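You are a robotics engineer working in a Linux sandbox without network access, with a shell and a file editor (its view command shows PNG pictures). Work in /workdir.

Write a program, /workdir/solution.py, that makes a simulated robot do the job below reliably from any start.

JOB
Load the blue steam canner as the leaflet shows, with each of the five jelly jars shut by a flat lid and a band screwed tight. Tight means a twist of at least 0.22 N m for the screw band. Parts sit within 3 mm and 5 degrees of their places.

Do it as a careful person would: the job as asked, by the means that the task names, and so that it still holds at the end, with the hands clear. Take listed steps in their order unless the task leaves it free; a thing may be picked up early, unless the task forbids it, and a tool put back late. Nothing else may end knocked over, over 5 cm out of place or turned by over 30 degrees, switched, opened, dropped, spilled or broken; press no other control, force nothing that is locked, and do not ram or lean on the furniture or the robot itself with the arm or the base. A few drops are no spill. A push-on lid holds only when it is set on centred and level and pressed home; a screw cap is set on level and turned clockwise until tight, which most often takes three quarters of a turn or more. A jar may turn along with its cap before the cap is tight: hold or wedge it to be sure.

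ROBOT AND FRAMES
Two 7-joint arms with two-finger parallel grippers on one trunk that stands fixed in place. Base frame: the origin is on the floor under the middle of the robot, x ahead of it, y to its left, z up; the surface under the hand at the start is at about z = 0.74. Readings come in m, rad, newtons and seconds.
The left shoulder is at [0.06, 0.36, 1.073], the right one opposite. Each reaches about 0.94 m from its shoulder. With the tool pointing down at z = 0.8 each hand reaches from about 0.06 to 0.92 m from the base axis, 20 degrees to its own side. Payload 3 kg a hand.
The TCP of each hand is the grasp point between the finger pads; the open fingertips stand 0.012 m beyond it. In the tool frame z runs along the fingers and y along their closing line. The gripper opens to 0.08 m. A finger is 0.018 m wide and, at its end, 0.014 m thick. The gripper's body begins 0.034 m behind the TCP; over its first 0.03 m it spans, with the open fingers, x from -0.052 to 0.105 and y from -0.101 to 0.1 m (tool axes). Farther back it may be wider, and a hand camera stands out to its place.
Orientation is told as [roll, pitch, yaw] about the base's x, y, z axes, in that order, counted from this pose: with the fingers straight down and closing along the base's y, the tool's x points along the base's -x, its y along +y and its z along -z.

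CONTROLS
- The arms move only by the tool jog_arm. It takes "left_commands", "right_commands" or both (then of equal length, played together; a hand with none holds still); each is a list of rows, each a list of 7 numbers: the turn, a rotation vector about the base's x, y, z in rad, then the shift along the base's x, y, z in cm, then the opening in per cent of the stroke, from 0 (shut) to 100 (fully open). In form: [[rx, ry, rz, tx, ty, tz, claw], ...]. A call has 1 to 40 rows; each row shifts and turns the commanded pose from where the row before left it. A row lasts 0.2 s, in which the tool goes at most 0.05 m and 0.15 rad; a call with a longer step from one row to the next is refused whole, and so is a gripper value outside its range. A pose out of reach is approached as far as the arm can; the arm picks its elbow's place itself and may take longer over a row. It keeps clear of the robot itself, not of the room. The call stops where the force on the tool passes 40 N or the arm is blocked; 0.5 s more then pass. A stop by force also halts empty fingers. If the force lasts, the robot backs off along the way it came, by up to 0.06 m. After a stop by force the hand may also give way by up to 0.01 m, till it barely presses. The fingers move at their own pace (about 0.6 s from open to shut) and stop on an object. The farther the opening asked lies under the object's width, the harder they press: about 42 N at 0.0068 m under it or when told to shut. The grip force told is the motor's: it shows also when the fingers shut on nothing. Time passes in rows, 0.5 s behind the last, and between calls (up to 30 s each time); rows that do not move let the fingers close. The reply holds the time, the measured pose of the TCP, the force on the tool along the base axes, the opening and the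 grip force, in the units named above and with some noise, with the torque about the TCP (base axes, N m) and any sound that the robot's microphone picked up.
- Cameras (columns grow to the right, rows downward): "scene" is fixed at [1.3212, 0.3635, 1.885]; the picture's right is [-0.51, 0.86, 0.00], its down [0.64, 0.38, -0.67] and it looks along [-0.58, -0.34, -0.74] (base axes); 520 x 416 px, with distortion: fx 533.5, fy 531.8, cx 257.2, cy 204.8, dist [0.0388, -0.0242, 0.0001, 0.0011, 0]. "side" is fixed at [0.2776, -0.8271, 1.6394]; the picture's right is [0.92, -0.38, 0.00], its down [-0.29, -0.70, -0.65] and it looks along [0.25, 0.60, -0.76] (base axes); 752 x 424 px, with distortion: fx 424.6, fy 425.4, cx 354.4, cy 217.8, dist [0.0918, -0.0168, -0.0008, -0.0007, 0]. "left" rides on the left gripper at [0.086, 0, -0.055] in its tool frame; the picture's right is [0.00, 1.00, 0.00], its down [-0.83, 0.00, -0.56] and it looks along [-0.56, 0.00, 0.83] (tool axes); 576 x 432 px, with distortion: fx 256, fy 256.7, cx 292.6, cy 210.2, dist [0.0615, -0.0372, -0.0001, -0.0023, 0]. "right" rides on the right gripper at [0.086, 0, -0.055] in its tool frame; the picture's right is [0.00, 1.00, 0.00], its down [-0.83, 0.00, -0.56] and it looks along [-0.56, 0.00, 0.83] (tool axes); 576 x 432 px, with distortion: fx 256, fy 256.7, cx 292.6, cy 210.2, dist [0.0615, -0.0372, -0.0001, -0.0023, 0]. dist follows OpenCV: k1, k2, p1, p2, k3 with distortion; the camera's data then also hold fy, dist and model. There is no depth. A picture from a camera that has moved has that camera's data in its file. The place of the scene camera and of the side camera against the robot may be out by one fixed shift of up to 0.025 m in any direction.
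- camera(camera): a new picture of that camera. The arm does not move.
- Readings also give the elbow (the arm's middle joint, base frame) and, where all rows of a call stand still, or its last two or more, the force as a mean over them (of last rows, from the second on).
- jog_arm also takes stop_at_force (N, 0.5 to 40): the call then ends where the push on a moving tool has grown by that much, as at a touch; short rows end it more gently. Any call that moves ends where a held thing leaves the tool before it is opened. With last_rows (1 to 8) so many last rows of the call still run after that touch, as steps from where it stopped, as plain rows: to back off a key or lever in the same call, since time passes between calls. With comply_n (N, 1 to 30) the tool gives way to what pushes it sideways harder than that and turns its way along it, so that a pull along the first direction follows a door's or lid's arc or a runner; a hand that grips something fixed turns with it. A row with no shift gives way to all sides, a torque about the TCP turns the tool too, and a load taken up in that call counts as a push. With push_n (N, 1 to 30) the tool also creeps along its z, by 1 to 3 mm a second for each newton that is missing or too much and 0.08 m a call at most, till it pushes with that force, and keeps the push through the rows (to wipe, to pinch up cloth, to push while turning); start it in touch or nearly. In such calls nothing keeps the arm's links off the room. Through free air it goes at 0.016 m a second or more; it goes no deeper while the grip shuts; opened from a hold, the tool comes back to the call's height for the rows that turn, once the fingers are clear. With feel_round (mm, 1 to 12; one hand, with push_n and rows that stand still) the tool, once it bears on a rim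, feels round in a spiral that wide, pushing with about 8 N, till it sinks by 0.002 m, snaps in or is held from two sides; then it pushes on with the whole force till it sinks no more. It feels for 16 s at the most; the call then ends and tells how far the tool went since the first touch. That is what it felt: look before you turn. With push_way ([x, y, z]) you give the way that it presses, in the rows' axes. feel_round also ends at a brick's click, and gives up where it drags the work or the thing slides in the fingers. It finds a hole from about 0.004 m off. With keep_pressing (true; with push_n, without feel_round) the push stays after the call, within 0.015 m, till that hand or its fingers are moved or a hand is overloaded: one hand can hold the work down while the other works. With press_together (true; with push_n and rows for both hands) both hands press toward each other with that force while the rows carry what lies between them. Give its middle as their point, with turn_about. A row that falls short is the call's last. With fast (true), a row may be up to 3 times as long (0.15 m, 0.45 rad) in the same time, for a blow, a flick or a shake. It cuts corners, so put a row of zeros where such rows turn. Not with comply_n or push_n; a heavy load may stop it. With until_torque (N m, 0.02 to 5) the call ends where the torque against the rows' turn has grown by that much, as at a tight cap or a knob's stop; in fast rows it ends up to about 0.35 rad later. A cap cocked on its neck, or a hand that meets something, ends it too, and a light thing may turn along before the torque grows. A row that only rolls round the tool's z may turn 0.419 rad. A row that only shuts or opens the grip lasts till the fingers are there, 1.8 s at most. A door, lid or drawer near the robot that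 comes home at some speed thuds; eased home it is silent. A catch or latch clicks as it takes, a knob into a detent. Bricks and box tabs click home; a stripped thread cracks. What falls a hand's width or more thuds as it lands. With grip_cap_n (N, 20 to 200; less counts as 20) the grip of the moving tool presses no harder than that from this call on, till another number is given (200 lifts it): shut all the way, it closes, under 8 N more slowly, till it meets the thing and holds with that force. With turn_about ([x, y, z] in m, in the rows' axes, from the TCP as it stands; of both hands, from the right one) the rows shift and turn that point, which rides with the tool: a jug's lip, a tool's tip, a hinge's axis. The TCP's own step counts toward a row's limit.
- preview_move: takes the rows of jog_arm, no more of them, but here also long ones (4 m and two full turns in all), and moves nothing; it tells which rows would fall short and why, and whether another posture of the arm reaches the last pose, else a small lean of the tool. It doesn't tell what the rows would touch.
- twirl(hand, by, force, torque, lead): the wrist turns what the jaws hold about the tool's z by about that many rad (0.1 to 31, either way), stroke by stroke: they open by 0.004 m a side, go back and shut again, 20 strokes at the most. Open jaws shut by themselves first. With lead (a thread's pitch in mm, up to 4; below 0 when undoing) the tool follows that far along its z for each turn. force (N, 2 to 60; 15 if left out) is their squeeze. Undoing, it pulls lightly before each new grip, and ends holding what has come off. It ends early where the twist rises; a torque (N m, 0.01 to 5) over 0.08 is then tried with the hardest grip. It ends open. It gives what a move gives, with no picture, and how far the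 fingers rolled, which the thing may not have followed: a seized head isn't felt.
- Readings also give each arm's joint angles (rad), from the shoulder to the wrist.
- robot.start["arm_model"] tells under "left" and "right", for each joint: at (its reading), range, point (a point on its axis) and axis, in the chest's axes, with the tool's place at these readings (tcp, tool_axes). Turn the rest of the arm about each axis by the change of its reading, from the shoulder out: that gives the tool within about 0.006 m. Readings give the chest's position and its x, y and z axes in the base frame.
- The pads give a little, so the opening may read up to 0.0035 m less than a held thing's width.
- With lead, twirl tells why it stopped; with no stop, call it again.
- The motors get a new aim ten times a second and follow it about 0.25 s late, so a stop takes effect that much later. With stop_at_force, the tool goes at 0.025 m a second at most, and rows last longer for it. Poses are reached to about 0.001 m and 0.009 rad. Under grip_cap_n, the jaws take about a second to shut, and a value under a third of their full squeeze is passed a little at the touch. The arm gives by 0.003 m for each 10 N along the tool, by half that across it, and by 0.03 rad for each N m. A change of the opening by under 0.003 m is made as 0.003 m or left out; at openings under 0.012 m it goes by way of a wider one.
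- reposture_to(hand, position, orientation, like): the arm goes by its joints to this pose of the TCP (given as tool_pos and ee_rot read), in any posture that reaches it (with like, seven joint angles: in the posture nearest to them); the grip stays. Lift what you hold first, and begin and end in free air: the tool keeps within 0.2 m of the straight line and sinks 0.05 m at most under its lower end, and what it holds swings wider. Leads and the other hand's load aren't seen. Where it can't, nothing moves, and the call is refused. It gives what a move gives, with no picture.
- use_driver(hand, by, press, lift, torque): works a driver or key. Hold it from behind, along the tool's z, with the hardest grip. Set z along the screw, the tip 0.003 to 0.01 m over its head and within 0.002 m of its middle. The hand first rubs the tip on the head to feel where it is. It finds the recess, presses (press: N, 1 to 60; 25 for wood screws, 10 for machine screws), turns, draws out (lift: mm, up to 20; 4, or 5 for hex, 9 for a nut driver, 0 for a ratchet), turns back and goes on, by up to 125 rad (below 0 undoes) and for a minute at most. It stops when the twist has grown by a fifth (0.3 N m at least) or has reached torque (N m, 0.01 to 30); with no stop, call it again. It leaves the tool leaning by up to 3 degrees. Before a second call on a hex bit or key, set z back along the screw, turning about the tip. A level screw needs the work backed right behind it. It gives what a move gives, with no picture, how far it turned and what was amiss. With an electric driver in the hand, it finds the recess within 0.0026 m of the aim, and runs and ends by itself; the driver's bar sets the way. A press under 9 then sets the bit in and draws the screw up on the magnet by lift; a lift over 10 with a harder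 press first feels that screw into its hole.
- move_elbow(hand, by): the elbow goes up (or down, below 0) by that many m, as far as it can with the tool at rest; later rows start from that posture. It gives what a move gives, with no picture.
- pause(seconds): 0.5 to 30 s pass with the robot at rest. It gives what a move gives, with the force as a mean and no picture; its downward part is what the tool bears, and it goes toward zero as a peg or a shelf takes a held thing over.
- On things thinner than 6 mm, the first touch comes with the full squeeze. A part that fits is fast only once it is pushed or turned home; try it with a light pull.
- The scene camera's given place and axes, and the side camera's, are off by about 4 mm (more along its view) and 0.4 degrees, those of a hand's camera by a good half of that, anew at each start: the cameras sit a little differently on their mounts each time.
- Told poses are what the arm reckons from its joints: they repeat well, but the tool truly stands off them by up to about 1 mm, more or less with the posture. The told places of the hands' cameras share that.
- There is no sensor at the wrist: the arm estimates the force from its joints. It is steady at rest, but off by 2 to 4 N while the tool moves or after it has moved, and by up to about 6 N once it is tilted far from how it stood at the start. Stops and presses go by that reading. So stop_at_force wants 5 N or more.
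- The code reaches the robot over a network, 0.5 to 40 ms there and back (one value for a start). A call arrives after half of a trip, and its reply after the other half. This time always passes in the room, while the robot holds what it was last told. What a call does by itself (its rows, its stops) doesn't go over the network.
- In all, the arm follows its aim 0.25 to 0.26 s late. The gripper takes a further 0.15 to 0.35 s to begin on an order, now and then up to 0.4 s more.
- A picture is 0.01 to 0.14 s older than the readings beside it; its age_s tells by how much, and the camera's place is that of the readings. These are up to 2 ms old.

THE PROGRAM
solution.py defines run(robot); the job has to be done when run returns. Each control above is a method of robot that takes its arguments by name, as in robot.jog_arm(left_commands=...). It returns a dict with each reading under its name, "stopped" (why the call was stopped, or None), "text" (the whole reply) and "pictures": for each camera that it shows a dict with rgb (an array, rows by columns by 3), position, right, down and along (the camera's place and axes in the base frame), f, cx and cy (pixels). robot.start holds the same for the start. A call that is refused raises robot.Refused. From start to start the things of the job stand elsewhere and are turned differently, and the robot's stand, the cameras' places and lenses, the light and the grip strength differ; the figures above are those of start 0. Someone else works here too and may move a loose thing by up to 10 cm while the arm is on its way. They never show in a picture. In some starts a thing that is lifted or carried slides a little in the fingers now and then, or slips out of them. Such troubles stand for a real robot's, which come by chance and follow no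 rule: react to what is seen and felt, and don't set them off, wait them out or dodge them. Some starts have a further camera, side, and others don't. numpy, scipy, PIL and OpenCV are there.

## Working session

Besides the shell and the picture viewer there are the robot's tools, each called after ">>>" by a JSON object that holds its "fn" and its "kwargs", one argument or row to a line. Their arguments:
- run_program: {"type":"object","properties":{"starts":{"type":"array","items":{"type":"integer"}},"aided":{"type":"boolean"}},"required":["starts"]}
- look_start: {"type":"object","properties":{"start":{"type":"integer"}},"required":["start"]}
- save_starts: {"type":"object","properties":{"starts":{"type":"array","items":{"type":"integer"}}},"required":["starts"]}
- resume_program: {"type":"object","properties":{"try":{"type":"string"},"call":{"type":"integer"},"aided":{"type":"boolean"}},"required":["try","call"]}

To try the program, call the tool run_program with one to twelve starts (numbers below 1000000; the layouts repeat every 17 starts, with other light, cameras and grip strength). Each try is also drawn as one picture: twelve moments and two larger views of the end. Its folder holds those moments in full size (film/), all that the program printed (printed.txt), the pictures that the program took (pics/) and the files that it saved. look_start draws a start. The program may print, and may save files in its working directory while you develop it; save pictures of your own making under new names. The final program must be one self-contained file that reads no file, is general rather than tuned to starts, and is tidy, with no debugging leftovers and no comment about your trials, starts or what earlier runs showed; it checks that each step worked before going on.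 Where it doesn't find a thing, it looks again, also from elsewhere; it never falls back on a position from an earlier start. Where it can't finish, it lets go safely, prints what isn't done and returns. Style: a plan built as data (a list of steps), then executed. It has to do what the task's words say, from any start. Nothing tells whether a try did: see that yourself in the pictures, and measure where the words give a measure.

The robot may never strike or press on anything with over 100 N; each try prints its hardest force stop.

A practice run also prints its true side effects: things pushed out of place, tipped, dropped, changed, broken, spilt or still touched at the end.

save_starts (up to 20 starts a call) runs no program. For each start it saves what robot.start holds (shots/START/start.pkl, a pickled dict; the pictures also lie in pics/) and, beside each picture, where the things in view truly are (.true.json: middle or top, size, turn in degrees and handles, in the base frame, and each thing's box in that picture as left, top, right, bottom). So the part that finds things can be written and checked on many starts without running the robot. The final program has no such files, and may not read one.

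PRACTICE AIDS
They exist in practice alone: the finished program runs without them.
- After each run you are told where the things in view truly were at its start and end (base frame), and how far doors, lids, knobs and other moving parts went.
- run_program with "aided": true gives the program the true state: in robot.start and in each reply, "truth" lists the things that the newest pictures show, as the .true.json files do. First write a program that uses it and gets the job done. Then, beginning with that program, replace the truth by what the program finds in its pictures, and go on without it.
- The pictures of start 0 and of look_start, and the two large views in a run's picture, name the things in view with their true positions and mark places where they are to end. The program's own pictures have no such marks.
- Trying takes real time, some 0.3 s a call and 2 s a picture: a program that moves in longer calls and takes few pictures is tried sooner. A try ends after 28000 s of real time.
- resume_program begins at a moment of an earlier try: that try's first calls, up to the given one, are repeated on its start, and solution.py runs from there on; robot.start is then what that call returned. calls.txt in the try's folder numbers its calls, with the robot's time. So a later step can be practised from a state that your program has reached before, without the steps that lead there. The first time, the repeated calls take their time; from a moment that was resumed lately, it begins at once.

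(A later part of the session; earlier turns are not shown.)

```bash
cd /workdir/dev; cat head.py consts.py view.py
```

```text
import itertools
from collections import namedtuple

import cv2
import numpy as np
from scipy import ndimage
from scipy.optimize import least_squares
from scipy.spatial.transform import Rotation

TABLE = 0.74
UP = np.array([0.0, 0.0, 1.0])
TOOL_DOWN = np.diag([-1.0, 1.0, -1.0])


def unit(v):
    v = np.asarray(v, float)
    return v / np.linalg.norm(v, axis=-1, keepdims=True)


def turn(vector):
    return Rotation.from_rotvec(vector).as_matrix()


def heading(angle):
    return np.stack([np.cos(angle), np.sin(angle), np.zeros_like(angle)], -1)


def wrap(angle):
    return (angle + np.pi) % (2 * np.pi) - np.pi


def at(point, z):
    return np.array([point[0], point[1], z], float)


def apart(a, b):
    """The level distance between points."""
    return np.linalg.norm(np.asarray(a)[..., :2] - np.asarray(b)[..., :2], axis=-1)


def bearing(point, origin):
    return np.arctan2(point[1] - origin[1], point[0] - origin[0])


# A finger from its tip to its root: z in the tool's axes, then its inner and outer face from the jaw's opening.
FINGER = [(0.012, -0.001, 0.015), (-0.010, 0.0, 0.018), (-0.030, 0.006, 0.030), (-0.045, 0.0, 0.036)]
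POCKET_RADIUS, HOLE_RADIUS, PLATE = 0.060, 0.016, 0.011
DIAL_RADIUS, DIAL_HALF, STEM_RADIUS, STEM_TIP = 0.0196, 0.005, 0.003, 0.042
RAIL, KNOB_TOP = 0.758, 0.094
CRUISE, HIGH = 0.895, 0.935

# How a round thing looks: its edges as circles (radius, height over its foot) and how well they must fit,
# then a circle on it, its colour there and the share of the circle that must show it.
Look = namedtuple("Look", "circles fit probe colour share")
LOOKS = {
    "pan": Look([(0.110, 0.0375), (0.1045, 0.0375), (0.0963, 0.026)], 0.12, (0.106, 0.035), "blue", 0.1),
    "rack": Look([(0.0936, 0.011), (0.011, 0.060)], 0.2, (0.080, 0.011), "metal", 0.3),
    "knob": Look([(0.011, 0.060)], 0.25, (0.006, 0.060), "black", 0.3),
    "jar": Look([(0.0193, 0.058), (0.0222, 0.058), (0.0193, 0.051)], 0.2, (0.009, 0.055), "jelly", 0.5),
    "lid": Look([(0.023, 0.003), (0.023, 0.0028), (0.0186, 0.003)], 0.25, (0.012, 0.002), "metal", 0.5),
    "band": Look([(0.0182, 0.013), (0.0258, 0.013)], 0.25, (0.022, 0.013), "gold", 0.4),
    "shut jar": Look([(0.0182, 0.061), (0.0258, 0.061)], 0.25, (0.022, 0.061), "gold", 0.4),
    "dial": Look([(0.0191, 0.1045)], 0.25, (0.01, 0.1045), "metal", 0.0),
    "dome": Look([(0.018, 0.094), (0.0053, 0.094), (0.018, 0.080)], 0.25, (0.012, 0.094), "black", 0.0),
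    "block": Look([(0.0036, 0.027)], 0.1, (0.0, 0.027), "spot", 0.0),
}

# How a part is handled: how many there are, the height of the grip over its foot, its width there, the jaws'
# opening round it, how far the hand may lean, and the height of its foot when it sits in the canner.
Part = namedtuple("Part", "count grip width opening lean seat")
PARTS = {
    "rack": Part(1, 0.056, 0.0215, 0.040, 0.55, 0.744),
    "jar": Part(5, 0.045, 0.051, 0.064, 0.45, 0.755),
    "lid": Part(5, 0.0105, 0.044, 0.058, 0.0, 0.8115),
    "band": Part(5, 0.015, 0.050, 0.062, 0.0, 0.8076),
    "dome": Part(1, 0.087, 0.0355, 0.056, 0.55, 0.768),
}

# The room that a thing takes, as rings round its foot: inner radius, outer radius, height.
SHAPES = {
    "pan": [(0.095, 0.111, 0.038)],
    "rack": [(-1, 0.094, 0.024), (-1, 0.011, 0.062)],
    "jar": [(-1, 0.026, 0.061)],
    "lid": [(-1, 0.023, 0.003)],
    "band": [(-1, 0.026, 0.013)],
    "dome": [(-1, 0.103, 0.055), (-1, 0.085, 0.068), (-1, 0.05, 0.076), (-1, 0.018, 0.094)],
    "block": [(-1, 0.034, 0.027)],
    "rail": [(-1, 0.012, 0.0)],
    "meter": [(-1, 0.032, 0.052)],
}

def sample(image, uv):
    """The image's values between its pixels; zero outside it."""
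    flat = uv.reshape(-1, 2)
    padded = np.zeros((len(flat) // 1024 * 1024 + 1024, 2), np.float32)
    padded[:len(flat)] = flat
    values = cv2.remap(image, padded.reshape(-1, 1024, 2), None, cv2.INTER_LINEAR)
    return values.reshape(-1, *image.shape[2:])[:len(flat)].reshape(uv.shape[:-1] + image.shape[2:])


class Camera:
    """What is learnt of a hand's camera: its true place on the mount and how it shows the table's wood."""

    def __init__(self):
        self.mount = np.zeros(6)
        self.wood = None


class View:
    """A picture of a hand's camera, with its colours and edges and without the hand itself."""

    def __init__(self, picture, camera, tcp, tool, opening):
        self.picture, self.tcp, self.tool = picture, tcp, tool
        self.focal = np.array([picture["f"], picture.get("fy", picture["f"])])
        self.middle = np.array([picture["cx"], picture["cy"]])
        self.distortion = np.array(picture.get("dist", np.zeros(5)), float)
        self.remount(camera.mount)
        self.free = self.mask_hand(opening)
        rgb = cv2.GaussianBlur(picture["rgb"].astype(np.float32), (0, 0), 0.7)

        slope = cv2.Scharr(rgb, -1, 1, 0) + 1j * cv2.Scharr(rgb, -1, 0, 1)
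        twice, power = (slope ** 2).sum(2), (abs(slope) ** 2).sum(2)
        twice *= self.free / (cv2.dilate(power, np.ones((5, 5))) + 12 * np.percentile(power, 40) + 2e4)
        self.edges = np.dstack([twice.real, twice.imag, self.free]).astype(np.float32)

        tones = np.log(rgb + 8) @ np.float32([[1, 0, -1], [0.5, -1, 0.5], [1 / 3] * 3]).T
        if camera.wood is None:
            woody = (tones[..., 0] > 0.2) & (abs(tones[..., 1]) < 0.08) & (rgb.max(2) < 250) & (self.free > 0)
            camera.wood = np.median(tones[woody], 0)
        warm, pink, self.light = np.moveaxis(tones - camera.wood, -1, 0)
        jelly, glare = pink + 0.1 * warm > 0.05, rgb.min(2) > 225
        wood = (abs(warm) < 0.2) & (abs(pink) < 0.06)
        spot = cv2.morphologyEx(self.light, cv2.MORPH_BLACKHAT, np.ones((9, 9))) > 0.15
        colours = {
            "wood": wood,
            "jelly": jelly,
            "blue": warm < -0.55,
            "gold": (pink < -0.045) & (warm > -0.1) | glare,
            "metal": (warm > -0.65) & (warm < -0.2) & ~jelly,
            "black": (self.light < -0.15) & (warm < -0.05) & ~jelly,
            "spot": cv2.dilate(np.uint8(spot & (cv2.blur(np.float32(wood), (15, 15)) > 0.7)), np.ones((3, 3))),
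        }
        self.colours = {name: mask * self.free for name, mask in colours.items()}

    def remount(self, mount):
        """Correct the camera's told place by a shift and a turn in its own axes."""
        told = Rotation.from_matrix([self.picture[key] for key in ("right", "down", "along")]).as_matrix()
        self.origin = self.picture["position"] + mount[:3] @ told
        self.axes = turn(mount[3:]) @ told

    def mask_hand(self, opening):
        mask = np.ones(self.picture["rgb"].shape[:2], np.uint8)
        for side, ends in itertools.product((-1, 1), zip(FINGER, FINGER[1:])):
            corners = [(x, side * (opening / 2 + y), z) for z, *ys in ends for y in ys for x in (-0.011, 0.011)]
            outline = self.pixels(self.tcp + corners @ self.tool.T).astype(np.int32)
            cv2.fillConvexPoly(mask, cv2.convexHull(outline), 0)
        mask[-25:] = 0
        return cv2.erode(mask, np.ones((5, 5)), borderValue=0).astype(np.float32)

    def pixels(self, points):
        x, y, z = np.tensordot(self.axes, points - self.origin, (1, -1))
        x, y = x / np.maximum(z, 1e-3), y / np.maximum(z, 1e-3)
        k1, k2, p1, p2, k3 = self.distortion
        r2 = np.minimum(x * x + y * y, 2.3)
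        radial = 1 + r2 * (k1 + r2 * (k2 + r2 * k3)) + 2 * np.clip(p1 * y + p2 * x, -0.1, 0.1)
        return np.stack([x * radial + p2 * r2, y * radial + p1 * r2], -1) * self.focal + self.middle

    def ground(self, uv, z):
        """Where the rays of these pixels meet the level z."""
        flat = cv2.undistortPoints(((uv - self.middle) / self.focal).reshape(-1, 1, 2), np.eye(3), self.distortion)
        rays = np.c_[flat[:, 0], np.ones(len(flat))] @ self.axes
        return self.origin + rays * (z - self.origin[2]) / rays[:, 2:]

    def read(self, image, points):
        return sample(image, self.pixels(points))

    def follow(self, curves):
        """For each point of the curves: how well an edge runs along it (-1 to 1) and whether it is in view."""
        uv = self.pixels(curves)
        way = np.gradient(uv[..., 0] + 1j * uv[..., 1], axis=-1) ** 2
        found = sample(self.edges, uv)
        return -(found[..., 0] * way.real + found[..., 1] * way.imag) / (abs(way) + 1e-9), found[..., 2]
```

```bash
cd /workdir/dev; cat find.py motion.py
```

```text
def level_grid(centre, half, cell):
    """Points on a level rectangle round the centre; half is its half size, or those along x and y."""
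    steps = [np.arange(-size, size + cell / 2, cell) for size in np.broadcast_to(half, 2)]
    return centre + np.stack(np.meshgrid(*steps, [0.0], indexing="ij"), -1)[:, :, 0]


def ring(radius, height, count=48):
    return radius * heading(np.arange(count) * 2 * np.pi / count) + height * UP


def climb(score, start, steps, halvings=4):
    """The best place near the start, by a pattern search; score rates many places at once."""
    moves = np.array(list(itertools.product(*[(0, -step, step) if step else (0,) for step in steps])))
    for _ in range(12 * halvings):
        scores = score(start + moves)
        best = np.argmax(scores)
        start = start + moves[best]
        if best == 0:
            moves, halvings = moves / 2, halvings - 1
            if not halvings:
                break
    return scores[best], start


def edge_fit(view, curves):
    """How well the picture's edges follow each set of curves, as far as they are in view."""
    along, seen = view.follow(curves)
    return along.sum((-2, -1)) / np.maximum(seen.sum((-2, -1)), 0.75 * np.prod(seen.shape[-2:]))


def circle_fit(view, kind, feet):
    circles = np.array([ring(*circle) for circle in LOOKS[kind].circles])
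    parts = np.array_split(feet, 1 + len(feet) // 2000)
    return np.concatenate([edge_fit(view, part[:, None, None] + circles) for part in parts])


def on_circle(view, image, grid, radius, height):
    """The image's mean on a level circle round each point of the grid."""
    steps = int(radius / (grid[1, 0, 0] - grid[0, 0, 0]))
    circle = cv2.circle(np.zeros((2 * steps + 1,) * 2, np.float32), (steps, steps), steps, 1)
    return cv2.filter2D(view.read(image, grid + height * UP), -1, circle / circle.sum())


def summits(grid, scores, least, spacing):
    """The local best points of the grid, best first."""
    size = int(2 * spacing / (grid[1, 0, 0] - grid[0, 0, 0]))
    tops = (scores == ndimage.maximum_filter(scores, size)) & (scores > least)
    found = []
    for index in np.argsort(-scores[tops]):
        if all(apart(grid[tops][index], other) > spacing for _, other in found):
            found.append((scores[tops][index], grid[tops][index]))
    return found


def search(views, kind, centre, half):
    """Things of a kind that stand on the centre's level, roughly, as (fit, foot) and best first."""
    look, grid = LOOKS[kind], level_grid(centre, half, 0.002)
    seen = np.array([on_circle(view, view.free, grid, *look.probe) for view in views])
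    coloured = np.array([on_circle(view, view.colours[look.colour], grid, *look.probe) for view in views])
    likely = ndimage.maximum_filter(coloured.sum(0) > 0.5 * np.maximum(seen.sum(0), 1.0), 3)
    fits = np.zeros(seen.shape)
    for view, fit, colour in zip(views, fits, coloured):
        worth = likely & (ndimage.maximum_filter(colour, 3) > 0.4)
        fit[worth] = circle_fit(view, kind, grid[worth])
    fits = ndimage.maximum_filter(fits, (1, 5, 5)) * 0.7 + ndimage.uniform_filter(fits, (1, 3, 3)) * 0.3
    return summits(grid, (fits * seen).sum(0) / (seen.sum(0) + 0.5), 0.1, 0.04)


def search_meter(views, centre, half):
    """Small patches of metal on the wood that show in two views or more, as (score, point) and best first."""
    grid, scores = level_grid(centre, half, 0.002), []
    for view in views:
        core, around, wood = (on_circle(view, view.colours[colour], grid, radius, 0.016)
                              for colour, radius in (("metal", 0.008), ("metal", 0.034), ("wood", 0.04)))
        scores.append(cv2.GaussianBlur((core - around).clip(0) * np.sqrt(wood.clip(0)), (0, 0), 2))
    return summits(grid, np.sqrt(np.sort(scores, 0)[-2:].prod(0)), 0.1, 0.04)


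def meter_fit(view, dials, stems, colour=0.0):
    """How well thermometers with these dial middles and stem directions explain the picture."""
    dials, stems = dials[:, None], np.broadcast_to(stems, dials.shape)[:, None]
    towards = view.origin - dials
    facing = (towards * stems).sum(-1)
    across = unit(np.cross(stems, towards))
    near = np.cross(across, stems)
    x, y, _ = ring(DIAL_RADIUS, 0, 40).T
    rim = x[:, None] * near + y[:, None] * across
    along = np.linspace(DIAL_HALF + 0.002, STEM_TIP, 20)[:, None]
    sides = np.r_[np.full(20, STEM_RADIUS), np.full(20, -STEM_RADIUS)][:, None]
    stem = np.r_[along, along[::-1]] * stems + sides * across
    curves = dials[:, None] + np.stack([0.975 * rim - DIAL_HALF * stems, rim + DIAL_HALF * stems, stem], 1)
    hidden = np.linalg.norm(np.cross(stem - DIAL_HALF * stems, unit(towards)), axis=-1) < (
        DIAL_RADIUS * -facing / np.linalg.norm(towards, axis=-1))
    shown = np.stack([(x > 0) | (facing < 0), (x > 0) | (facing > 0), ~hidden], 1)
    inside = dials + np.concatenate([0.8 * rim[:, ::2], along * stems], 1)
    return (view.follow(curves)[0] * shown).mean((1, 2)) + colour * view.read(view.colours["metal"], inside).mean(1)


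def rest_height(stems):
    """The height of the dial's middle where a thermometer rests on the table."""
    down = -stems[..., 2]
    level = np.sqrt((1 - down ** 2).clip(0))
    return TABLE + np.maximum(DIAL_RADIUS * level + DIAL_HALF * abs(down), STEM_TIP * down)


def refine_meter(views, dial, stem, resting):
    """The fit, dial middle and stem direction of the thermometer near this pose."""
    first = unit(np.cross(stem, [0.6, 0.7, 0.4]))
    tips = np.array([first, np.cross(stem, first)]) / 0.03

    def unpack(poses):
        stems = unit(stem + poses[:, 3:] @ tips)
        return np.c_[poses[:, :2], rest_height(stems) if resting else poses[:, 2]], stems

    fit, pose = climb(lambda poses: np.mean([meter_fit(view, *unpack(poses)) for view in views], 0),
                      np.r_[dial, 0, 0], [0.002, 0.002, 0 if resting else 0.002, 0.002, 0.002])
    return fit, *(part[0] for part in unpack(pose[None]))


def find_meter(views, near):
    """The thermometer near a point, tried in each way that it can rest: on its face, lying or leaning."""
    stems, tries = [UP], []
    for tilt, step in ((1.13, 20), (0.26, 45)):
        stems += [np.sin(tilt) * heading(way) - np.cos(tilt) * UP for way in np.radians(range(0, 360, step))]
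    for stem in stems:
        dials = level_grid(at(near, rest_height(stem)), 0.03, 0.002).reshape(-1, 3)
        fits = sum(meter_fit(view, dials, stem, colour=0.2) for view in views)
        tries.append((fits.max(), dials[fits.argmax()], stem))
    tries.sort(key=lambda one: -one[0])
    return max((refine_meter(views, dial, stem, True) for _, dial, stem in tries[:8]), key=lambda one: one[0])


def locate(view, kind, near, half):
    """The foot of the thing that stands within half of a point and on its level, or None."""
    look, feet = LOOKS[kind], level_grid(near, half, 0.001).reshape(-1, 3)
    best = feet[np.argsort(-circle_fit(view, kind, feet))[:3]]
    fit, foot = max((climb(lambda some: circle_fit(view, kind, some), foot, [0.0005, 0.0005, 0]) for foot in best),
                    key=lambda one: one[0])
    probe = foot + ring(*look.probe)
    coloured = view.read(view.colours[look.colour], probe).sum() >= look.share * view.read(view.free, probe).sum()
    return foot if fit > look.fit and coloured else None


def slide_of(view, kind, foot):
    """How far a held thing hangs below this foot; zero unless the picture clearly tells otherwise."""
    slides = np.arange(-0.003, 0.014, 0.0002)
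    fits = circle_fit(view, kind, foot - np.outer(slides, UP))
    return slides[fits.argmax()] if fits.max() > fits[abs(slides) < 0.0015].max() + 0.04 else 0.0


def dark_dots(view, centre, half):
    """The middles of the small spots on the centre's level that are darker than all round them."""
    cell = 0.0006
    points = level_grid(centre, half, cell)
    light = cv2.GaussianBlur(view.read(view.light, points), (0, 0), 1.5)
    around = np.rint(ring(8, 0, 12)[:, :2]).astype(int)
    contrast = np.min([np.roll(light, step, (0, 1)) for step in around], 0) - light
    depth = cv2.GaussianBlur(light, (0, 0), 5) - cv2.GaussianBlur(light, (0, 0), 1.5)
    peaks = (depth == ndimage.maximum_filter(depth, 9)) & (contrast > 0.15)
    i, j = np.nonzero(peaks & ndimage.binary_erosion(view.read(view.free, points) > 0.99, iterations=8))
    dots = points[i, j]
    for axis, (a, b) in enumerate([(depth[i - 1, j], depth[i + 1, j]), (depth[i, j - 1], depth[i, j + 1])]):
        dots[:, axis] += cell * (b - a) / (4 * depth[i, j] - 2 * a - 2 * b + 1e-9)
    return dots


def pocket_floors(foot, yaw):
    return foot + POCKET_RADIUS * heading(yaw + np.radians(np.arange(0, 360, 72))) + PLATE * UP


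def rack_holes(foot, yaw):
    """The rack's steam holes: seven in each of the five pockets."""
    rosette = np.r_[[[0, 0, 0]], HOLE_RADIUS * heading(yaw + np.radians(np.arange(18, 378, 60)))]
    return (pocket_floors(foot, yaw)[:, None] + rosette).reshape(-1, 3)


def match_holes(view, foot, yaws):
    """Steam holes in view of a rack near this foot: its best yaw, the holes' places and their numbers."""
    dots = dark_dots(view, foot + PLATE * UP, 0.1)
    best = (0.0, yaws[0], dots[:0], np.zeros(0, int))
    for yaw in yaws:
        gaps = dots[:, None] - rack_holes(foot, yaw)
        for shift in gaps[np.linalg.norm(gaps, axis=2) < 0.009][::2]:
            misses = apart(gaps, shift)
            score, near = np.exp(-(misses.min(1) / 0.0015) ** 2).sum(), misses.min(1) < 0.0025
            if score > best[0]:
                best = (score, yaw, dots[near], misses.argmin(1)[near])
    return best[1:]


def calibrate(views, foot):
    """From several views of the rack: the camera's place on its mount and the rack's foot and yaw, or None."""
    matches = [match_holes(view, foot, np.radians(np.arange(0, 360, 3))) for view in views]
    seen = [(view, view.pixels(dots), holes) for view, (_, dots, holes) in zip(views, matches) if len(holes) >= 9]
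    if len(seen) < 2:
        return None

    def misses(guess):
        places = rack_holes(at(guess[6:], foot[2]), guess[8])
        for view in views:
            view.remount(guess[:6])
        errors = [(view.pixels(places[holes]) - uv).ravel() for view, uv, holes in seen]
        return np.concatenate(errors + [guess[:3] / 0.006, guess[3:6] / 0.008])

    yaw = max(matches, key=lambda one: len(one[2]))[0]
    fit = least_squares(misses, np.r_[np.zeros(6), foot[:2], yaw], loss="soft_l1", f_scale=0.7, x_scale=0.001)
    return (fit.x[:6], at(fit.x[6:], foot[2]), fit.x[8]) if np.percentile(abs(fit.fun), 80) < 1.0 else None


class Trouble(Exception):
    """A step went wrong and has to be looked at again."""


def require(condition, trouble):
    if not condition:
        raise Trouble(trouble)


def attitude(yaw, lean=0.0):
    """Tool axes: turned by yaw, the fingers leaning by lean towards the side away from the camera."""
    return turn(np.multiply.outer(yaw, UP)) @ turn([0, -lean, 0]) @ TOOL_DOWN


def yaw_of(axes):
    """The turn about the vertical that is left of these tool axes once they are set upright."""
    _, _, z, w = Rotation.from_matrix(axes @ TOOL_DOWN).as_quat()
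    return wrap(2 * np.arctan2(z, w))


def hand_outline(opening):
    """Points on the fingers and the gripper's body, in the tool's axes."""
    z, inner, outer = np.array(FINGER[2::-1]).T
    fingers = [(x, side * (opening / 2 + np.interp(level, z, face)), level) for level in np.linspace(z[0], z[-1], 7)
               for face in (inner, outer) for x in (-0.009, 0.0, 0.009) for side in (-1, 1)]
    body = level_grid([0, 0, -0.034], (0.03, 0.1), 0.02).reshape(-1, 3)
    mount = level_grid([0.027, 0, -0.034], (0.08, 0.03), 0.02).reshape(-1, 3)
    return np.concatenate([fingers, body, mount, mount[:4] - 0.04 * UP, mount[-4:] - 0.04 * UP])


# What a hand holds: its kind, how far under the grip its foot hangs, and the hand's pose for putting it back.
Hold = namedtuple("Hold", "kind drop origin axes")


class Arm:
    """One arm with its gripper and camera. Both arms share the robot's newest readings."""

    def __init__(self, robot, readings, name):
        self.robot, self.readings, self.name = robot, readings, name
        self.side = 1.0 if name == "left" else -1.0
        self.shoulder = np.add(readings["arm_model"][name]["point"][0], readings["chest position"])
        self.camera, self.hold, self.opening = Camera(), None, self.width

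    def read(self, key):
        return np.array(self.readings[f"{self.name}_{key}"], float)

    pos = property(lambda self: self.read("tool_pos"))
    width = property(lambda self: float(self.read("width")))
    axes = property(lambda self: Rotation.from_euler("xyz", self.read("ee_rot")).as_matrix() @ TOOL_DOWN)

    def call(self, control, **arguments):
        reply = getattr(self.robot, control)(**arguments)
        self.readings.update(reply)
        return reply

    def easy_yaw(self, point):
        """The yaw at which the last joint is in the middle of its range."""
        return bearing(point, self.shoulder) - self.side * np.pi / 4

    def stretch(self, point, axes):
        """The distance from the shoulder to the wrist."""
        fingers = axes[..., 2]
        flange = point - 0.207 * fingers - self.shoulder
        along = (flange * fingers).sum(-1, keepdims=True)
        return np.hypot(along[..., 0], np.linalg.norm(flange - along * fingers, axis=-1) - 0.088)

    def within_reach(self, point, axes):
        """The point, drawn in towards the shoulder as far as the arm needs it."""
        while self.stretch(point, axes) > 0.704 and apart(point, self.shoulder) > 0.5:
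            point = point - 0.002 * heading(bearing(point, self.shoulder))
        return point

    def row(self, spin=(0, 0, 0), shift=(0, 0, 0)):
        return [*map(float, spin), *(100 * float(value) for value in shift), min(100.0, self.opening / 0.0008)]

    def rows(self, poses, step):
        """Rows through these poses that keep the last joint within its range."""
        rows, poses = [], [(self.pos, self.axes), *poses]
        for ends in zip(poses, poses[1:]):
            yaws = [self.easy_yaw(point) + wrap(yaw_of(axes) - self.easy_yaw(point)) for point, axes in ends]
            first, last = (turn(-yaw * UP) @ axes for yaw, (_, axes) in zip(yaws, ends))
            tip, way = Rotation.from_matrix(last @ first.T).as_rotvec(), ends[1][0] - ends[0][0]
            count = int(max(np.linalg.norm(way) / step, np.hypot(yaws[1] - yaws[0], np.linalg.norm(tip)) / 0.14)) + 1
            path = turn(np.outer(np.linspace(*yaws, count + 1), UP)) @ turn(np.linspace(0, tip, count + 1))
            rows += [self.row(Rotation.from_matrix(b @ a.T).as_rotvec(), way / count) for a, b in zip(path, path[1:])]
        return rows

    def jog(self, rows, **options):
        """Play the rows; returns why they were stopped, if they were."""
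        for first in range(0, len(rows), 40):
            stopped = self.call("jog_arm", **{f"{self.name}_commands": rows[first:first + 40]}, **options)["stopped"]
            if stopped:
                return stopped
        return None

    def follow(self, poses, step=0.045):
        """Go through these poses in free air and come to rest."""
        stopped = self.jog(self.rows(poses, step) + [self.row()] * 2)
        require(not stopped, f"the {self.name} arm was {stopped}")

    def move(self, point, axes=None, step=0.045):
        self.follow([(point, self.axes if axes is None else axes)], step)

    def align(self, point, axes):
        """Go to a pose, then take out what the arm fell short by."""
        self.move(point, axes)
        if np.linalg.norm(self.pos - point) > 0.0003:
            self.move(point, axes)
        require(np.linalg.norm(self.pos - point) < 0.003, f"the {self.name} arm doesn't reach there")

    def creep(self, point, step=0.005, force=7):
        """Go slowly towards a point until something is touched; returns the way that is left."""
        self.jog(self.rows([(point, self.axes)], step), stop_at_force=force)
        return np.linalg.norm(self.pos - point)

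    def grip(self, opening):
        self.opening = opening
        self.jog([self.row()])

    def holds(self, width):
        return abs(self.width - width) < 0.004

    def look(self):
        picture = self.call("camera", camera=self.name)["pictures"][self.name]
        return View(picture, self.camera, self.pos, self.axes, self.width)
```

```bash
cd /workdir/dev; cat job.py
```

```text
class Job:
    """What is known of the table and the canner, and the steps of the work."""

    def __init__(self, robot):
        readings = dict(robot.start)
        self.left, self.right = Arm(robot, readings, "left"), Arm(robot, readings, "right")
        self.pan = None
        self.rack, self.rack_yaw = None, None
        self.pockets = ["empty"] * 5
        self.jars = np.zeros((5, 3))
        self.dome = None
        self.meter = None
        self.missing = {kind: part.count for kind, part in PARTS.items()}
        self.table = {kind: [] for kind in SHAPES}
        self.calibrated = set()
        self.views = []

    # Getting about

    def other(self, arm):
        return self.right if arm is self.left else self.left

    def travel(self, arm, point, axes):
        """Up, in from the leaflet and the edge of the reach, across while turning, out and down."""
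        height = max(point[2], HIGH if self.dome is not None or arm.hold and arm.hold.kind == "dome" else CRUISE)

        def inside(end):
            end = at(end, max(height, end[2]))
            end[0] = min(end[0], np.inf if self.pan is None else self.pan[0] + 0.02)
            return end - max(0.0, apart(end, arm.shoulder) - 0.70) * heading(bearing(end, arm.shoulder))

        poses = [(at(arm.pos, max(height, arm.pos[2])), arm.axes)]
        if apart(point, arm.pos) > 0.04 or Rotation.from_matrix(axes @ arm.axes.T).magnitude() > 0.2:
            poses += [(inside(arm.pos), arm.axes), (inside(point), axes)]
        poses += [(at(point, height), axes)]
        arm.follow([(arm.within_reach(*pose), pose[1]) for pose in poses] + [(point, axes)])

    def park(self, arm):
        point = np.array([0.42, arm.side * 0.42, 1.05])
        if np.linalg.norm(arm.pos - point) > 0.02:
            self.travel(arm, point, attitude(0))

    def arm_for(self, point, usual):
        """The usual arm, unless only the other one gets there; the idle one is taken out of the way."""
        arm = min((usual, self.other(usual)), key=lambda one: max(0.86, apart(point, one.shoulder)))
        self.park(self.other(arm))
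        return arm

    def obstacles(self, point, spare):
        """Rings (x, y, inner radius, outer radius, top) for the things round a point, but for those within spare."""
        things = [(kind, foot) for kind, feet in self.table.items() for foot in feet]
        things += [("jar", foot) for foot, state in zip(self.jars, self.pockets) if state != "empty"]
        things += [(kind, foot) for kind, foot in (("rack", self.rack), ("dome", self.dome)) if foot is not None]
        things = [(kind, foot) for kind, foot in things if apart(foot, point) >= spare] + [("pan", self.pan)]
        rings = [(*foot[:2], *radii, foot[2] + top) for kind, foot in things for *radii, top in SHAPES[kind]]
        return np.array([one for one in rings if apart(one, point) < one[3] + 0.15] + [(0, 0, -1, 9, TABLE - 0.001)])

    def awkwardness(self, arm, point, yaws, lean, opening, spare=0.012):
        """How badly the hand fits at the point with each of the yaws; infinite where it can't."""
        axes = attitude(yaws, lean)
        hand = point + hand_outline(opening) @ axes.swapaxes(1, 2)
        rings = self.obstacles(point, spare)
        away = apart(hand[:, :, None], rings)
        gaps = np.maximum(np.maximum(away - rings[:, 3], rings[:, 2] - away), hand[..., 2:] - rings[:, 4]).min(1)
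        x, y, z = np.moveaxis(hand - self.pan, -1, 0)
        leaflet = ((x - 0.15 - 0.36 * z) * (abs(y) < 0.3)).max(1).clip(0)
        roll = abs(wrap(yaws - arm.easy_yaw(point)))
        stretch = np.maximum(arm.stretch(point, axes), arm.stretch(point + 0.04 * UP, axes))
        cost = ((1 - gaps / 0.012).clip(0) ** 2).sum(1) + 15 * leaflet + 0.01 * roll ** 2 + lean ** 2
        cost += 20 * (stretch - 0.69).clip(0)
        return np.where((gaps.min(1) > -0.002) & (roll < 2.55) & (stretch < 0.706), cost, np.inf)

    def choose(self, arm, points, opening, most):
        """One lean, and a yaw for each of the points, with which the hand fits best."""
        yaws, options = np.radians(np.arange(-180, 180, 6)), []
        for lean in np.linspace(-most, most, 2 * round(most / 0.07) + 1):
            costs = np.array([self.awkwardness(arm, point, yaws, lean, opening) for point in points])
            options.append((costs.min(1).sum(), lean, yaws[costs.argmin(1)]))
        cost, lean, best = min(options, key=lambda one: one[0])
        require(np.isfinite(cost), f"the {arm.name} hand has no room or reach there")
        return [attitude(yaw, lean) for yaw in best]

    # Looking

    def look_at(self, arm, point, roll, height, aside=0.0):
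        yaw = arm.easy_yaw(point) + roll
        self.travel(arm, arm.within_reach(at(point, height) + aside * heading(yaw), attitude(yaw)), attitude(yaw))
        return arm.look()

    def sight(self, arm, kind, near, half=0.012):
        foot = locate(arm.look(), kind, near, half)
        require(foot is not None, f"the {kind} isn't where it was")
        return foot

    def survey(self):
        """Find the pan and all that still stands on the table."""
        self.views, middle = [], np.array([0.7, 0.0, TABLE])
        for arm in (self.left, self.right):
            self.overlook(arm, (0.52, arm.side * 0.28), -0.2)
        pans = search(self.views, "pan", middle, 0.32)
        x, y, _ = pans[0][1] if pans else middle
        for arm in (self.right, self.left):
            self.overlook(arm, (x - 0.2, y + arm.side * 0.1), -0.2)
            self.overlook(arm, (min(x - 0.02, 0.7), y + arm.side * 0.33), -0.1)
        pans = search(self.views, "pan", middle, 0.32)
        require(pans, "the pan isn't in view")
        self.move_pan(pans[0][1], 0.008)
        for kind, count in {**self.missing, "block": 1}.items():
            self.table[kind] = self.find_loose(kind, count)
        if not self.table["rail"]:
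            pairs = [(a, b) for a, b in itertools.combinations(self.table["lid"], 2) if apart(a, b) < 0.07]
            self.table["rail"] = [a + share * (b - a) for a, b in pairs for share in np.linspace(-0.5, 1.5, 9)]
        self.table["meter"] = self.find_glints()[:1]

    def overlook(self, arm, point, lean):
        self.park(self.other(arm))
        arm.opening = 0.08
        self.travel(arm, at(point, 1.06), attitude(0, lean))
        self.views.append(arm.look())

    def find_glints(self):
        """Places where the thermometer may be, the likeliest first."""
        taken = [(self.pan, 0.11)] + [(foot, SHAPES[kind][0][1] + 0.008) for kind in PARTS for foot in self.table[kind]]
        return [point for _, point in search_meter(self.views, self.pan, (0.26, 0.66))
                if all(apart(point, foot) > radius for foot, radius in taken)
                and (point[0] < self.pan[0] + 0.17 or apart(point, at((point[0], self.pan[1]), 0)) > 0.24)]

    def move_pan(self, foot, slack=0.0):
        """Note where the pan is seen; what it holds goes along when it has really moved."""
        if self.pan is not None and apart(foot, self.pan) > 0.008 and self.rack is not None:
            self.rack, self.jars = self.rack + foot - self.pan, self.jars + foot - self.pan
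            self.dome = None if self.dome is None else at(foot, self.dome[2])
        if self.pan is None or apart(foot, self.pan) > slack:
            self.pan = foot

    def find_loose(self, kind, count):
        levels = (RAIL, TABLE) if kind == "lid" else (TABLE,)
        found = [one for z in levels if count for one in search(self.views, kind, at(self.pan, z), (0.32, 0.66))]
        feet = []
        for _, foot in sorted(found, key=lambda one: -one[0]):
            if apart(foot, self.pan) > 0.115 and all(apart(foot, other) > 0.04 for other in feet):
                feet.append(foot)
        return feet[:count]

    def calibrate_camera(self, arm):
        """Learn the true place of the hand's camera from three views of the rack's steam holes."""
        foot = self.next_loose("rack", arm) if self.rack is None else self.rack
        self.park(self.other(arm))
        found = calibrate([self.look_at(arm, foot, arm.side * roll, 0.88) for roll in (2, 0, -2)], foot)
        require(found, "the rack's holes aren't clear")
        arm.camera.mount, foot, self.rack_yaw = found
        if self.rack is None:
            self.table["rack"] = [foot]
        else:
            self.rack = foot

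    def next_loose(self, kind, arm):
        require(self.table[kind], f"no {kind} is in view")
        return min(self.table[kind], key=lambda foot: apart(foot, arm.shoulder))

    # Taking and setting down

    def approach(self, arm, kind, foot, axes, opening):
        """Hover close over a thing; returns its foot once two looks agree on it."""
        arm.opening, top = opening, LOOKS[kind].circles[-1 if kind == "rack" else 0][1]
        self.travel(arm, arm.within_reach(at(foot, max(CRUISE, foot[2] + top + 0.06)), axes), axes)
        first = self.sight(arm, kind, foot, 0.02)
        require(apart(first, foot) < 0.012, f"the {kind} has moved")
        arm.move(first + (top + 0.026) * UP, axes)
        foot = self.sight(arm, kind, first)
        require(apart(first, foot) < 0.004, f"the {kind} is moving")
        arm.align(foot + (top + 0.022) * UP, axes)
        return foot

    def grasp(self, arm, kind, point, width):
        require(arm.creep(point) < 0.003, f"the hand met something on its way to the {kind}")
        arm.grip(0.0)
        require(arm.holds(width), f"the {kind} isn't properly between the fingers")

    def take(self, arm, kind, near, axes):
        part = PARTS[kind]
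        foot = self.approach(arm, kind, near, axes, part.opening)
        self.grasp(arm, kind, foot + part.grip * UP, part.width)
        arm.hold = Hold(kind, arm.pos[2] - foot[2], arm.pos, axes)
        self.table[kind] = [other for other in self.table[kind] if other is not near]
        arm.move(arm.pos + 0.015 * UP, axes, step=0.008)
        require(arm.holds(part.width), f"the {kind} slipped out")

    def lower(self, arm, seat, axes, hover, depth, aim=None):
        """Set what the hand holds on its seat, which aim finds anew in a view; depth is how far it goes in."""
        kind, drop = arm.hold.kind, arm.hold.drop
        self.travel(arm, arm.within_reach(seat + (drop + hover) * UP, axes), axes)
        for _ in range(3):
            require(arm.width > 0.01, f"the {kind} slipped out")
            view, above = arm.look(), arm.pos
            seat = aim(view) if aim else seat
            point = seat + (drop + slide_of(view, kind, arm.pos - drop * UP)) * UP
            arm.align(point + (depth + 0.005) * UP, axes)
            arm.creep(point - min(0.004, depth / 2) * UP, step=0.002, force=6)
            if arm.pos[2] - point[2] < max(0.003, min(0.006, depth / 2)):
                return seat
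            arm.move(at(arm.pos, above[2]), axes)
        raise Trouble(f"the {kind} doesn't go into its place")

    def release(self, arm, opening, rise=0.05):
        arm.grip(opening)
        arm.hold = None
        arm.move(arm.pos + 0.02 * UP, step=0.01)
        arm.move(arm.within_reach(arm.pos + (rise - 0.02) * UP, arm.axes))

    def let_go(self):
        """Put back whatever is held, then take both hands clear."""
        for arm in sorted((self.left, self.right), key=lambda one: one.hold is not None):
            if arm.hold and arm.width > 0.003:
                self.travel(arm, arm.hold.origin + 0.025 * UP, arm.hold.axes)
                arm.creep(arm.hold.origin - 0.001 * UP, step=0.003)
            arm.hold = None
            if arm.opening == 0:
                arm.grip(min(0.08, arm.width + 0.012))
            arm.move(arm.pos - 0.04 * (arm.axes[:, 2] if arm.axes[2, 2] > -0.6 else -UP), step=0.01)
            self.park(arm)

    # The rack

    def load_rack(self):
        foot = self.next_loose("rack", self.right)
        arm, part = self.arm_for(foot, self.right), PARTS["rack"]
        self.move_pan(self.sight_pan(arm))
        seat = at(self.pan, part.seat)
        pick, place = self.choose(arm, [foot + part.grip * UP, seat + part.grip * UP], part.opening, part.lean)
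        self.take(arm, "rack", foot, pick)
        self.lower(arm, seat, place, 0.06, 0.034)
        self.release(arm, part.opening, 0.07)
        self.rack, self.missing["rack"] = seat, 0
        self.rack = self.sight(arm, "rack", seat)

    def sight_pan(self, arm):
        feet = [locate(self.look_at(arm, self.pan, roll, HIGH), "pan", self.pan, 0.015) for roll in (0.8, -0.8)]
        require(all(foot is not None for foot in feet) and apart(*feet) < 0.004, "the pan isn't where it was")
        return np.mean(feet, 0)

    def confirm_pan(self, view, z):
        foot = locate(view, "pan", self.pan, 0.012)
        require(foot is not None and apart(foot, self.pan) < 0.007, "the pan isn't where it was")
        return at(self.pan, z)

    def serve(self, arm, state, reach):
        """The next pocket in this state; the rack is turned first if none of them is within the reach."""
        due = np.array([one == state for one in self.pockets])

        def distances(angle):
            return np.where(due, apart(pocket_floors(self.rack, self.rack_yaw + angle), arm.shoulder), np.inf)

        if distances(0).min() > reach:
            self.turn_rack(max(np.radians(np.arange(-180, 180, 4)), key=lambda angle: (
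                (distances(angle) < reach - 0.004).sum() - 0.1 * abs(angle) - 20 * max(reach - 0.004, distances(angle).min()))))
        return int(np.argmax(np.where(distances(0) <= max(reach, distances(0).min()), distances(0), 0)))

    def turn_rack(self, angle):
        """Turn the rack in the pan by its knob."""
        arm, part = self.arm_for(self.rack, self.right), PARTS["rack"]
        count = int(abs(angle) / 1.3) + 1
        for stroke in [angle / count] * count:
            point, yaws, options = self.rack + (part.grip + 0.002) * UP, np.radians(np.arange(-180, 180, 6)), []
            for lean in np.linspace(-0.24, 0.24, 9):
                ends = yaws + stroke
                free = (arm.stretch(point, attitude(ends, lean)) < 0.706) & (abs(wrap(yaws - arm.easy_yaw(point)) + stroke) < 2.55)
                costs = np.where(free, self.awkwardness(arm, point, yaws, lean, 0.030), np.inf)
                options.append((costs.min(), yaws[costs.argmin()], lean))
            cost, yaw, lean = min(options)
            require(np.isfinite(cost), "the hand has no room at the rack's knob")
            foot = self.approach(arm, "knob", self.rack, attitude(yaw, lean), 0.030)
            self.grasp(arm, "knob", at(foot, point[2]), part.width)
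            steps = np.linspace(0, 1, 20)[1:]
            way = at(self.pan - foot, 0).clip(-0.002, 0.002)
            try:
                arm.follow([(at(foot, point[2]) + share * way, attitude(yaw + share * stroke, lean)) for share in steps])
            finally:
                turned = wrap(yaw_of(arm.axes) - yaw)
                self.rack, self.rack_yaw = foot + way, self.rack_yaw + turned
                self.jars = self.rack + (self.jars - foot) @ turn(turned * UP).T
            self.release(arm, 0.030)

    # Jars, lids and bands

    def sight_pocket(self, view, pocket):
        yaw, dots, holes = match_holes(view, self.rack, self.rack_yaw + np.radians(np.arange(-9, 10, 1.5)))
        own = holes // 7 == pocket
        require(own.sum() >= 3 or len(holes) >= 10, "the pocket isn't in view")
        errors = dots - rack_holes(self.rack, yaw)[holes]
        self.rack_yaw = yaw
        return pocket_floors(self.rack, yaw)[pocket] + np.median(errors[own] if own.sum() >= 3 else errors, 0)

    def transfer(self, arm, kind, seat):
        """Take the next part of a kind; returns the hand's attitude for setting it on the seat."""
        part, foot = PARTS[kind], self.next_loose(kind, arm)
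        self.park(self.other(arm))
        pick, place = self.choose(arm, [foot + part.grip * UP, seat + part.grip * UP], part.opening, part.lean)
        self.take(arm, kind, foot, pick)
        return place

    def load_jar(self):
        arm = self.left
        pocket = self.serve(arm, "empty", 0.835)
        seat = pocket_floors(self.rack, self.rack_yaw)[pocket]
        axes = self.transfer(arm, "jar", seat)
        seat = self.lower(arm, seat, axes, 0.1, 0.012, lambda view: self.sight_pocket(view, pocket))
        self.release(arm, PARTS["jar"].opening)
        self.jars[pocket] = self.sight(arm, "jar", seat)
        require(apart(self.jars[pocket], seat) < 0.004, "the jar isn't in its pocket")
        self.pockets[pocket] = "jar"
        self.missing["jar"] -= 1

    def sight_top(self, view, kind, pocket, z):
        foot = locate(view, kind, at(self.jars[pocket], PARTS[kind].seat), 0.01)
        require(foot is not None, f"the {kind} in the rack isn't where it was")
        self.jars[pocket] = at(foot, PARTS["jar"].seat)
        return at(foot, z)

    def load_lid(self):
        arm, part = self.right, PARTS["lid"]
        pocket = self.serve(arm, "jar", 0.785)
        above = at(self.jars[pocket], part.seat + 0.004)
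        axes = self.transfer(arm, "lid", above)
        above = self.lower(arm, above, axes, 0.04, 0.0, lambda view: self.sight_top(view, "jar", pocket, above[2]))
        self.release(arm, part.opening, 0.04)
        require(apart(self.sight_top(arm.look(), "lid", pocket, part.seat), above) < 0.003, "the lid lies askew")
        self.pockets[pocket] = "lid"
        self.missing["lid"] -= 1

    def load_band(self):
        arm, part = self.right, PARTS["band"]
        pocket = self.serve(arm, "lid", 0.785)
        seat = at(self.jars[pocket], part.seat)
        self.transfer(arm, "band", seat)
        axes = attitude(arm.easy_yaw(seat) + 2.35)
        self.lower(arm, seat, axes, 0.05, 0.007, lambda view: self.sight_top(view, "lid", pocket, part.seat))
        self.pockets[pocket] = "band"
        self.missing["band"] -= 1
        arm.hold = None
        for stroke in range(2):
            if stroke:
                point = arm.pos
                arm.grip(0.058)
                arm.follow([(point + 0.016 * UP, arm.axes), (point + 0.016 * UP, axes)], step=0.008)
                self.grasp(arm, "band", point, part.width)
            arm.jog([arm.row(-0.14 * UP)] * 33, push_n=12, until_torque=0.4)
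        self.release(arm, 0.058, 0.03)

    def tighten(self):
        """Lift a jar by its band, hold it with the other hand, twist the band tight and set the jar back."""
        arm, helper, part = self.right, self.left, PARTS["band"]
        pocket = self.pockets.index("band")
        station = np.array([self.pan[0] - 0.17, 0.0, 0.93])
        level, back = attitude(-np.pi / 2, np.pi / 2), np.array([0.0, 1.0, 0.0])
        seat = at(self.jars[pocket], PARTS["jar"].seat)
        axes, = self.choose(arm, [seat + 0.063 * UP], 0.058, 0.0)
        foot = self.approach(arm, "shut jar", seat, axes, 0.060)
        self.grasp(arm, "band", foot + 0.063 * UP, part.width)
        arm.hold = Hold("shut jar", arm.pos[2] - seat[2], arm.pos, axes)
        arm.move(arm.pos + 0.02 * UP, axes, step=0.008)
        start = attitude(arm.easy_yaw(station) + 1.8)
        self.travel(arm, station + 0.037 * UP, start)
        helper.opening = 0.075
        self.travel(helper, station + 0.09 * back, level)
        helper.align(station + 0.04 * back, level)
        self.grasp(helper, "jar", station, PARTS["jar"].width)
        self.twist(arm, start)
        helper.grip(0.075)
        helper.move(station + 0.1 * back, level, step=0.02)
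        self.lower(arm, seat, axes, 0.1, 0.012, lambda view: self.sight_pocket(view, pocket))
        self.release(arm, 0.058)
        self.jars[pocket] = self.sight(arm, "shut jar", seat)
        self.pockets[pocket] = "tight"

    def twist(self, arm, start):
        """Turn the band clockwise until it resists well over the twist asked for."""
        slack = arm.read("torque")[2]
        for _ in range(4):
            stopped = arm.jog([arm.row(-0.03 * UP, -0.00002 * UP)] * 120, until_torque=0.3)
            if stopped:
                for _ in range(8):
                    arm.call("pause", seconds=1.0)
                    if arm.read("torque")[2] - slack > 0.42:
                        return
                    arm.jog([arm.row(-0.015 * UP)])
            point = arm.pos
            arm.grip(0.06)
            arm.move(point, start)
            arm.grip(0.0)
        raise Trouble("the band doesn't get tight")

    # The dome and the thermometer

    def load_dome(self):
        arm, part = self.left, PARTS["dome"]
        self.park(self.right)
        self.move_pan(self.sight_pan(arm))
        seat = at(self.pan, part.seat)
        axes = self.transfer(arm, "dome", seat)
        self.lower(arm, seat, axes, 0.07, 0.012, lambda view: self.confirm_pan(view, part.seat))
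        self.release(arm, part.opening)
        self.dome, self.missing["dome"] = seat, 0
        self.dome = self.sight(arm, "dome", seat)

    def spot_meter(self):
        """The arm to take the thermometer with, its dial's middle and its stem's direction."""
        self.survey()
        for point in self.find_glints()[:6]:
            arm = self.arm_for(point, self.right)
            rolls = np.array([2.3, 1.15, 0.0, -1.15, -2.3])
            behind = point - 0.07 * heading(arm.easy_yaw(point) + rolls)
            rolls = rolls[apart(behind, self.pan) > 0.11][:4]
            fit, dial, stem = find_meter([self.look_at(arm, point, roll, HIGH) for roll in rolls], point)
            if fit > 0.165:
                self.table["meter"] = []
                return arm, dial, stem
        raise Trouble("the thermometer isn't in view")

    def over_knob(self, arm, lean):
        """How awkward it is for the hand to reach the dome's knob with this lean, and the best yaw for it."""
        yaws = np.radians(np.arange(-180, 180, 6))
        costs = self.awkwardness(arm, self.dome + (KNOB_TOP + 0.009) * UP, yaws, lean, 0.052, spare=0.0)
        return costs.min(), yaws[costs.argmin()]

    def rim_grip(self, arm, dial, stem):
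        """The pose for taking the dial by its rim that suits both the table and the dome's knob."""
        tilt, way, options = np.arccos(-stem[2]), np.arctan2(stem[1], stem[0]), []
        for flip, lean in itertools.product((1, -1), np.arange(-0.3, 0.95, 0.06)):
            yaw = np.array([wrap(way + np.pi * (flip < 0))])
            axes = attitude(yaw[0], flip * lean)
            point = dial - 0.003 * axes[:, 2]
            cost = self.awkwardness(arm, point, yaw, flip * lean, 0.056)[0] + self.over_knob(arm, flip * (lean - tilt))[0]
            options.append((cost, point, axes))
        cost, point, axes = min(options, key=lambda one: one[0])
        require(np.isfinite(cost), "the hand has no room at the thermometer")
        return point, axes

    def take_meter(self, arm, dial, point, axes, width):
        arm.opening = width + 0.017
        self.travel(arm, at(point, dial[2] + 0.06), axes)
        arm.align(at(point, dial[2] + 0.058), axes)
        self.grasp(arm, "thermometer", point, width)
        arm.hold = Hold("thermometer", 0.0, arm.pos, axes)
        clear = max(0.0, 0.136 - apart(dial, self.pan)) * heading(bearing(dial, self.pan))
        arm.follow([(point + 0.006 * UP, axes), (point + 0.01 * UP + clear, axes)], step=0.008)
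        require(arm.holds(width), "the thermometer slipped out")

    def gauge(self, arm, dial, stem):
        """Measure the thermometer in the hand with both cameras, starting from its pose in the tool's axes."""
        views = [self.left.look(), self.right.look()]
        poses = [(arm.pos + arm.axes @ dial, arm.axes @ turn([0, tip, 0]) @ stem) for tip in (0, -0.15, 0.15)]
        fit, dial, stem = max((refine_meter(views, *pose, False) for pose in poses), key=lambda one: one[0])
        require(fit > 0.1 and arm.width > 0.003, "the thermometer isn't in the hand")
        return (dial - arm.pos) @ arm.axes, stem @ arm.axes

    def face_off(self, arm, dial, lean, other_lean):
        """Hold the dial before the other hand's open fingers; returns that hand's attitude."""
        other, meeting = self.other(arm), np.array([self.pan[0] - 0.17, 0.0, 1.0])
        axes, facing = attitude(-arm.side * np.pi / 2, lean), attitude(arm.side * np.pi / 2, other_lean)
        self.travel(arm, meeting - axes @ dial, axes)
        other.opening = 0.062
        self.travel(other, meeting - 0.09 * facing[:, 2], facing)
        other.move(meeting - 0.07 * facing[:, 2], facing)
        return facing

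    def hand_over(self, giver, dial, stem):
        """Pass the thermometer from a grip on its stem to the other hand's grip on its rim."""
        taker = self.other(giver)
        lean = min(np.arange(0, -0.65, -0.05), key=lambda lean: self.over_knob(taker, lean)[0])
        share = (np.pi + lean + np.arctan2(-stem[0], -stem[2])) / 2
        facing = self.face_off(giver, dial, share, share)
        dial, stem = self.gauge(giver, dial, stem)
        dial, stem = giver.pos + giver.axes @ dial, giver.axes @ stem
        taker.align(dial - 0.03 * facing[:, 2], facing)
        self.grasp(taker, "thermometer", dial - 0.003 * facing[:, 2], 2 * DIAL_RADIUS)
        giver.grip(0.03)
        spot = self.pan + (-0.18, taker.side * 0.1, 0.046)
        giver.hold, taker.hold = None, Hold("thermometer", 0.0, spot, attitude(0, lean))
        giver.opening = 0.062
        giver.move(giver.pos - 0.04 * giver.axes[:, 2], step=0.01)
        return taker, (dial - taker.pos) @ taker.axes, stem @ taker.axes

    def load_meter(self):
        arm, dial, stem = self.spot_meter()
        if stem[2] > 0.5:
            point = dial + 0.03 * stem
            axes, = self.choose(arm, [point], 0.023, 0.63)
            self.take_meter(arm, dial, point, axes, 2 * STEM_RADIUS)
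            arm, dial, stem = self.hand_over(arm, (dial - point) @ axes, stem @ axes)
        else:
            point, axes = self.rim_grip(arm, dial, stem)
            self.take_meter(arm, dial, point, axes, 2 * DIAL_RADIUS)
            dial, stem = (dial - point) @ axes, stem @ axes
            self.face_off(arm, dial, 1.3, 1.3)
        dial, stem = self.gauge(arm, dial, stem)
        other = self.other(arm)
        other.move(other.pos + (0, other.side * 0.1, 0))
        self.park(other)
        self.insert_meter(arm, dial, stem)

    def insert_meter(self, arm, dial, stem):
        lean = np.arctan2(stem[0], stem[2])
        cost, yaw = self.over_knob(arm, lean)
        require(np.isfinite(cost), "the hand has no room at the dome's knob")
        axes = attitude(yaw, lean)
        axes = turn(np.cross(axes @ stem, -UP)) @ axes
        home = (KNOB_TOP + DIAL_HALF) * UP - axes @ dial
        self.travel(arm, arm.within_reach(self.dome + home + 0.1 * UP, axes), axes)
        self.dome = self.sight(arm, "dome", self.dome)
        point = self.dome + home
        arm.align(point + (STEM_TIP + 0.003) * UP, axes)
        arm.creep(point - 0.002 * UP, step=0.003, force=6)
        if arm.pos[2] - point[2] > 0.01:
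            arm.jog([arm.row()] * 3, push_n=8, feel_round=5, push_way=[0, 0, -1])
        require(arm.pos[2] - point[2] < 0.01 and arm.width > 0.03, "the stem doesn't go into the knob")
        self.release(arm, 0.052)
        require(apart(self.sight(arm, "dial", self.dome), self.dome) < 0.005, "the thermometer isn't in the knob")
```

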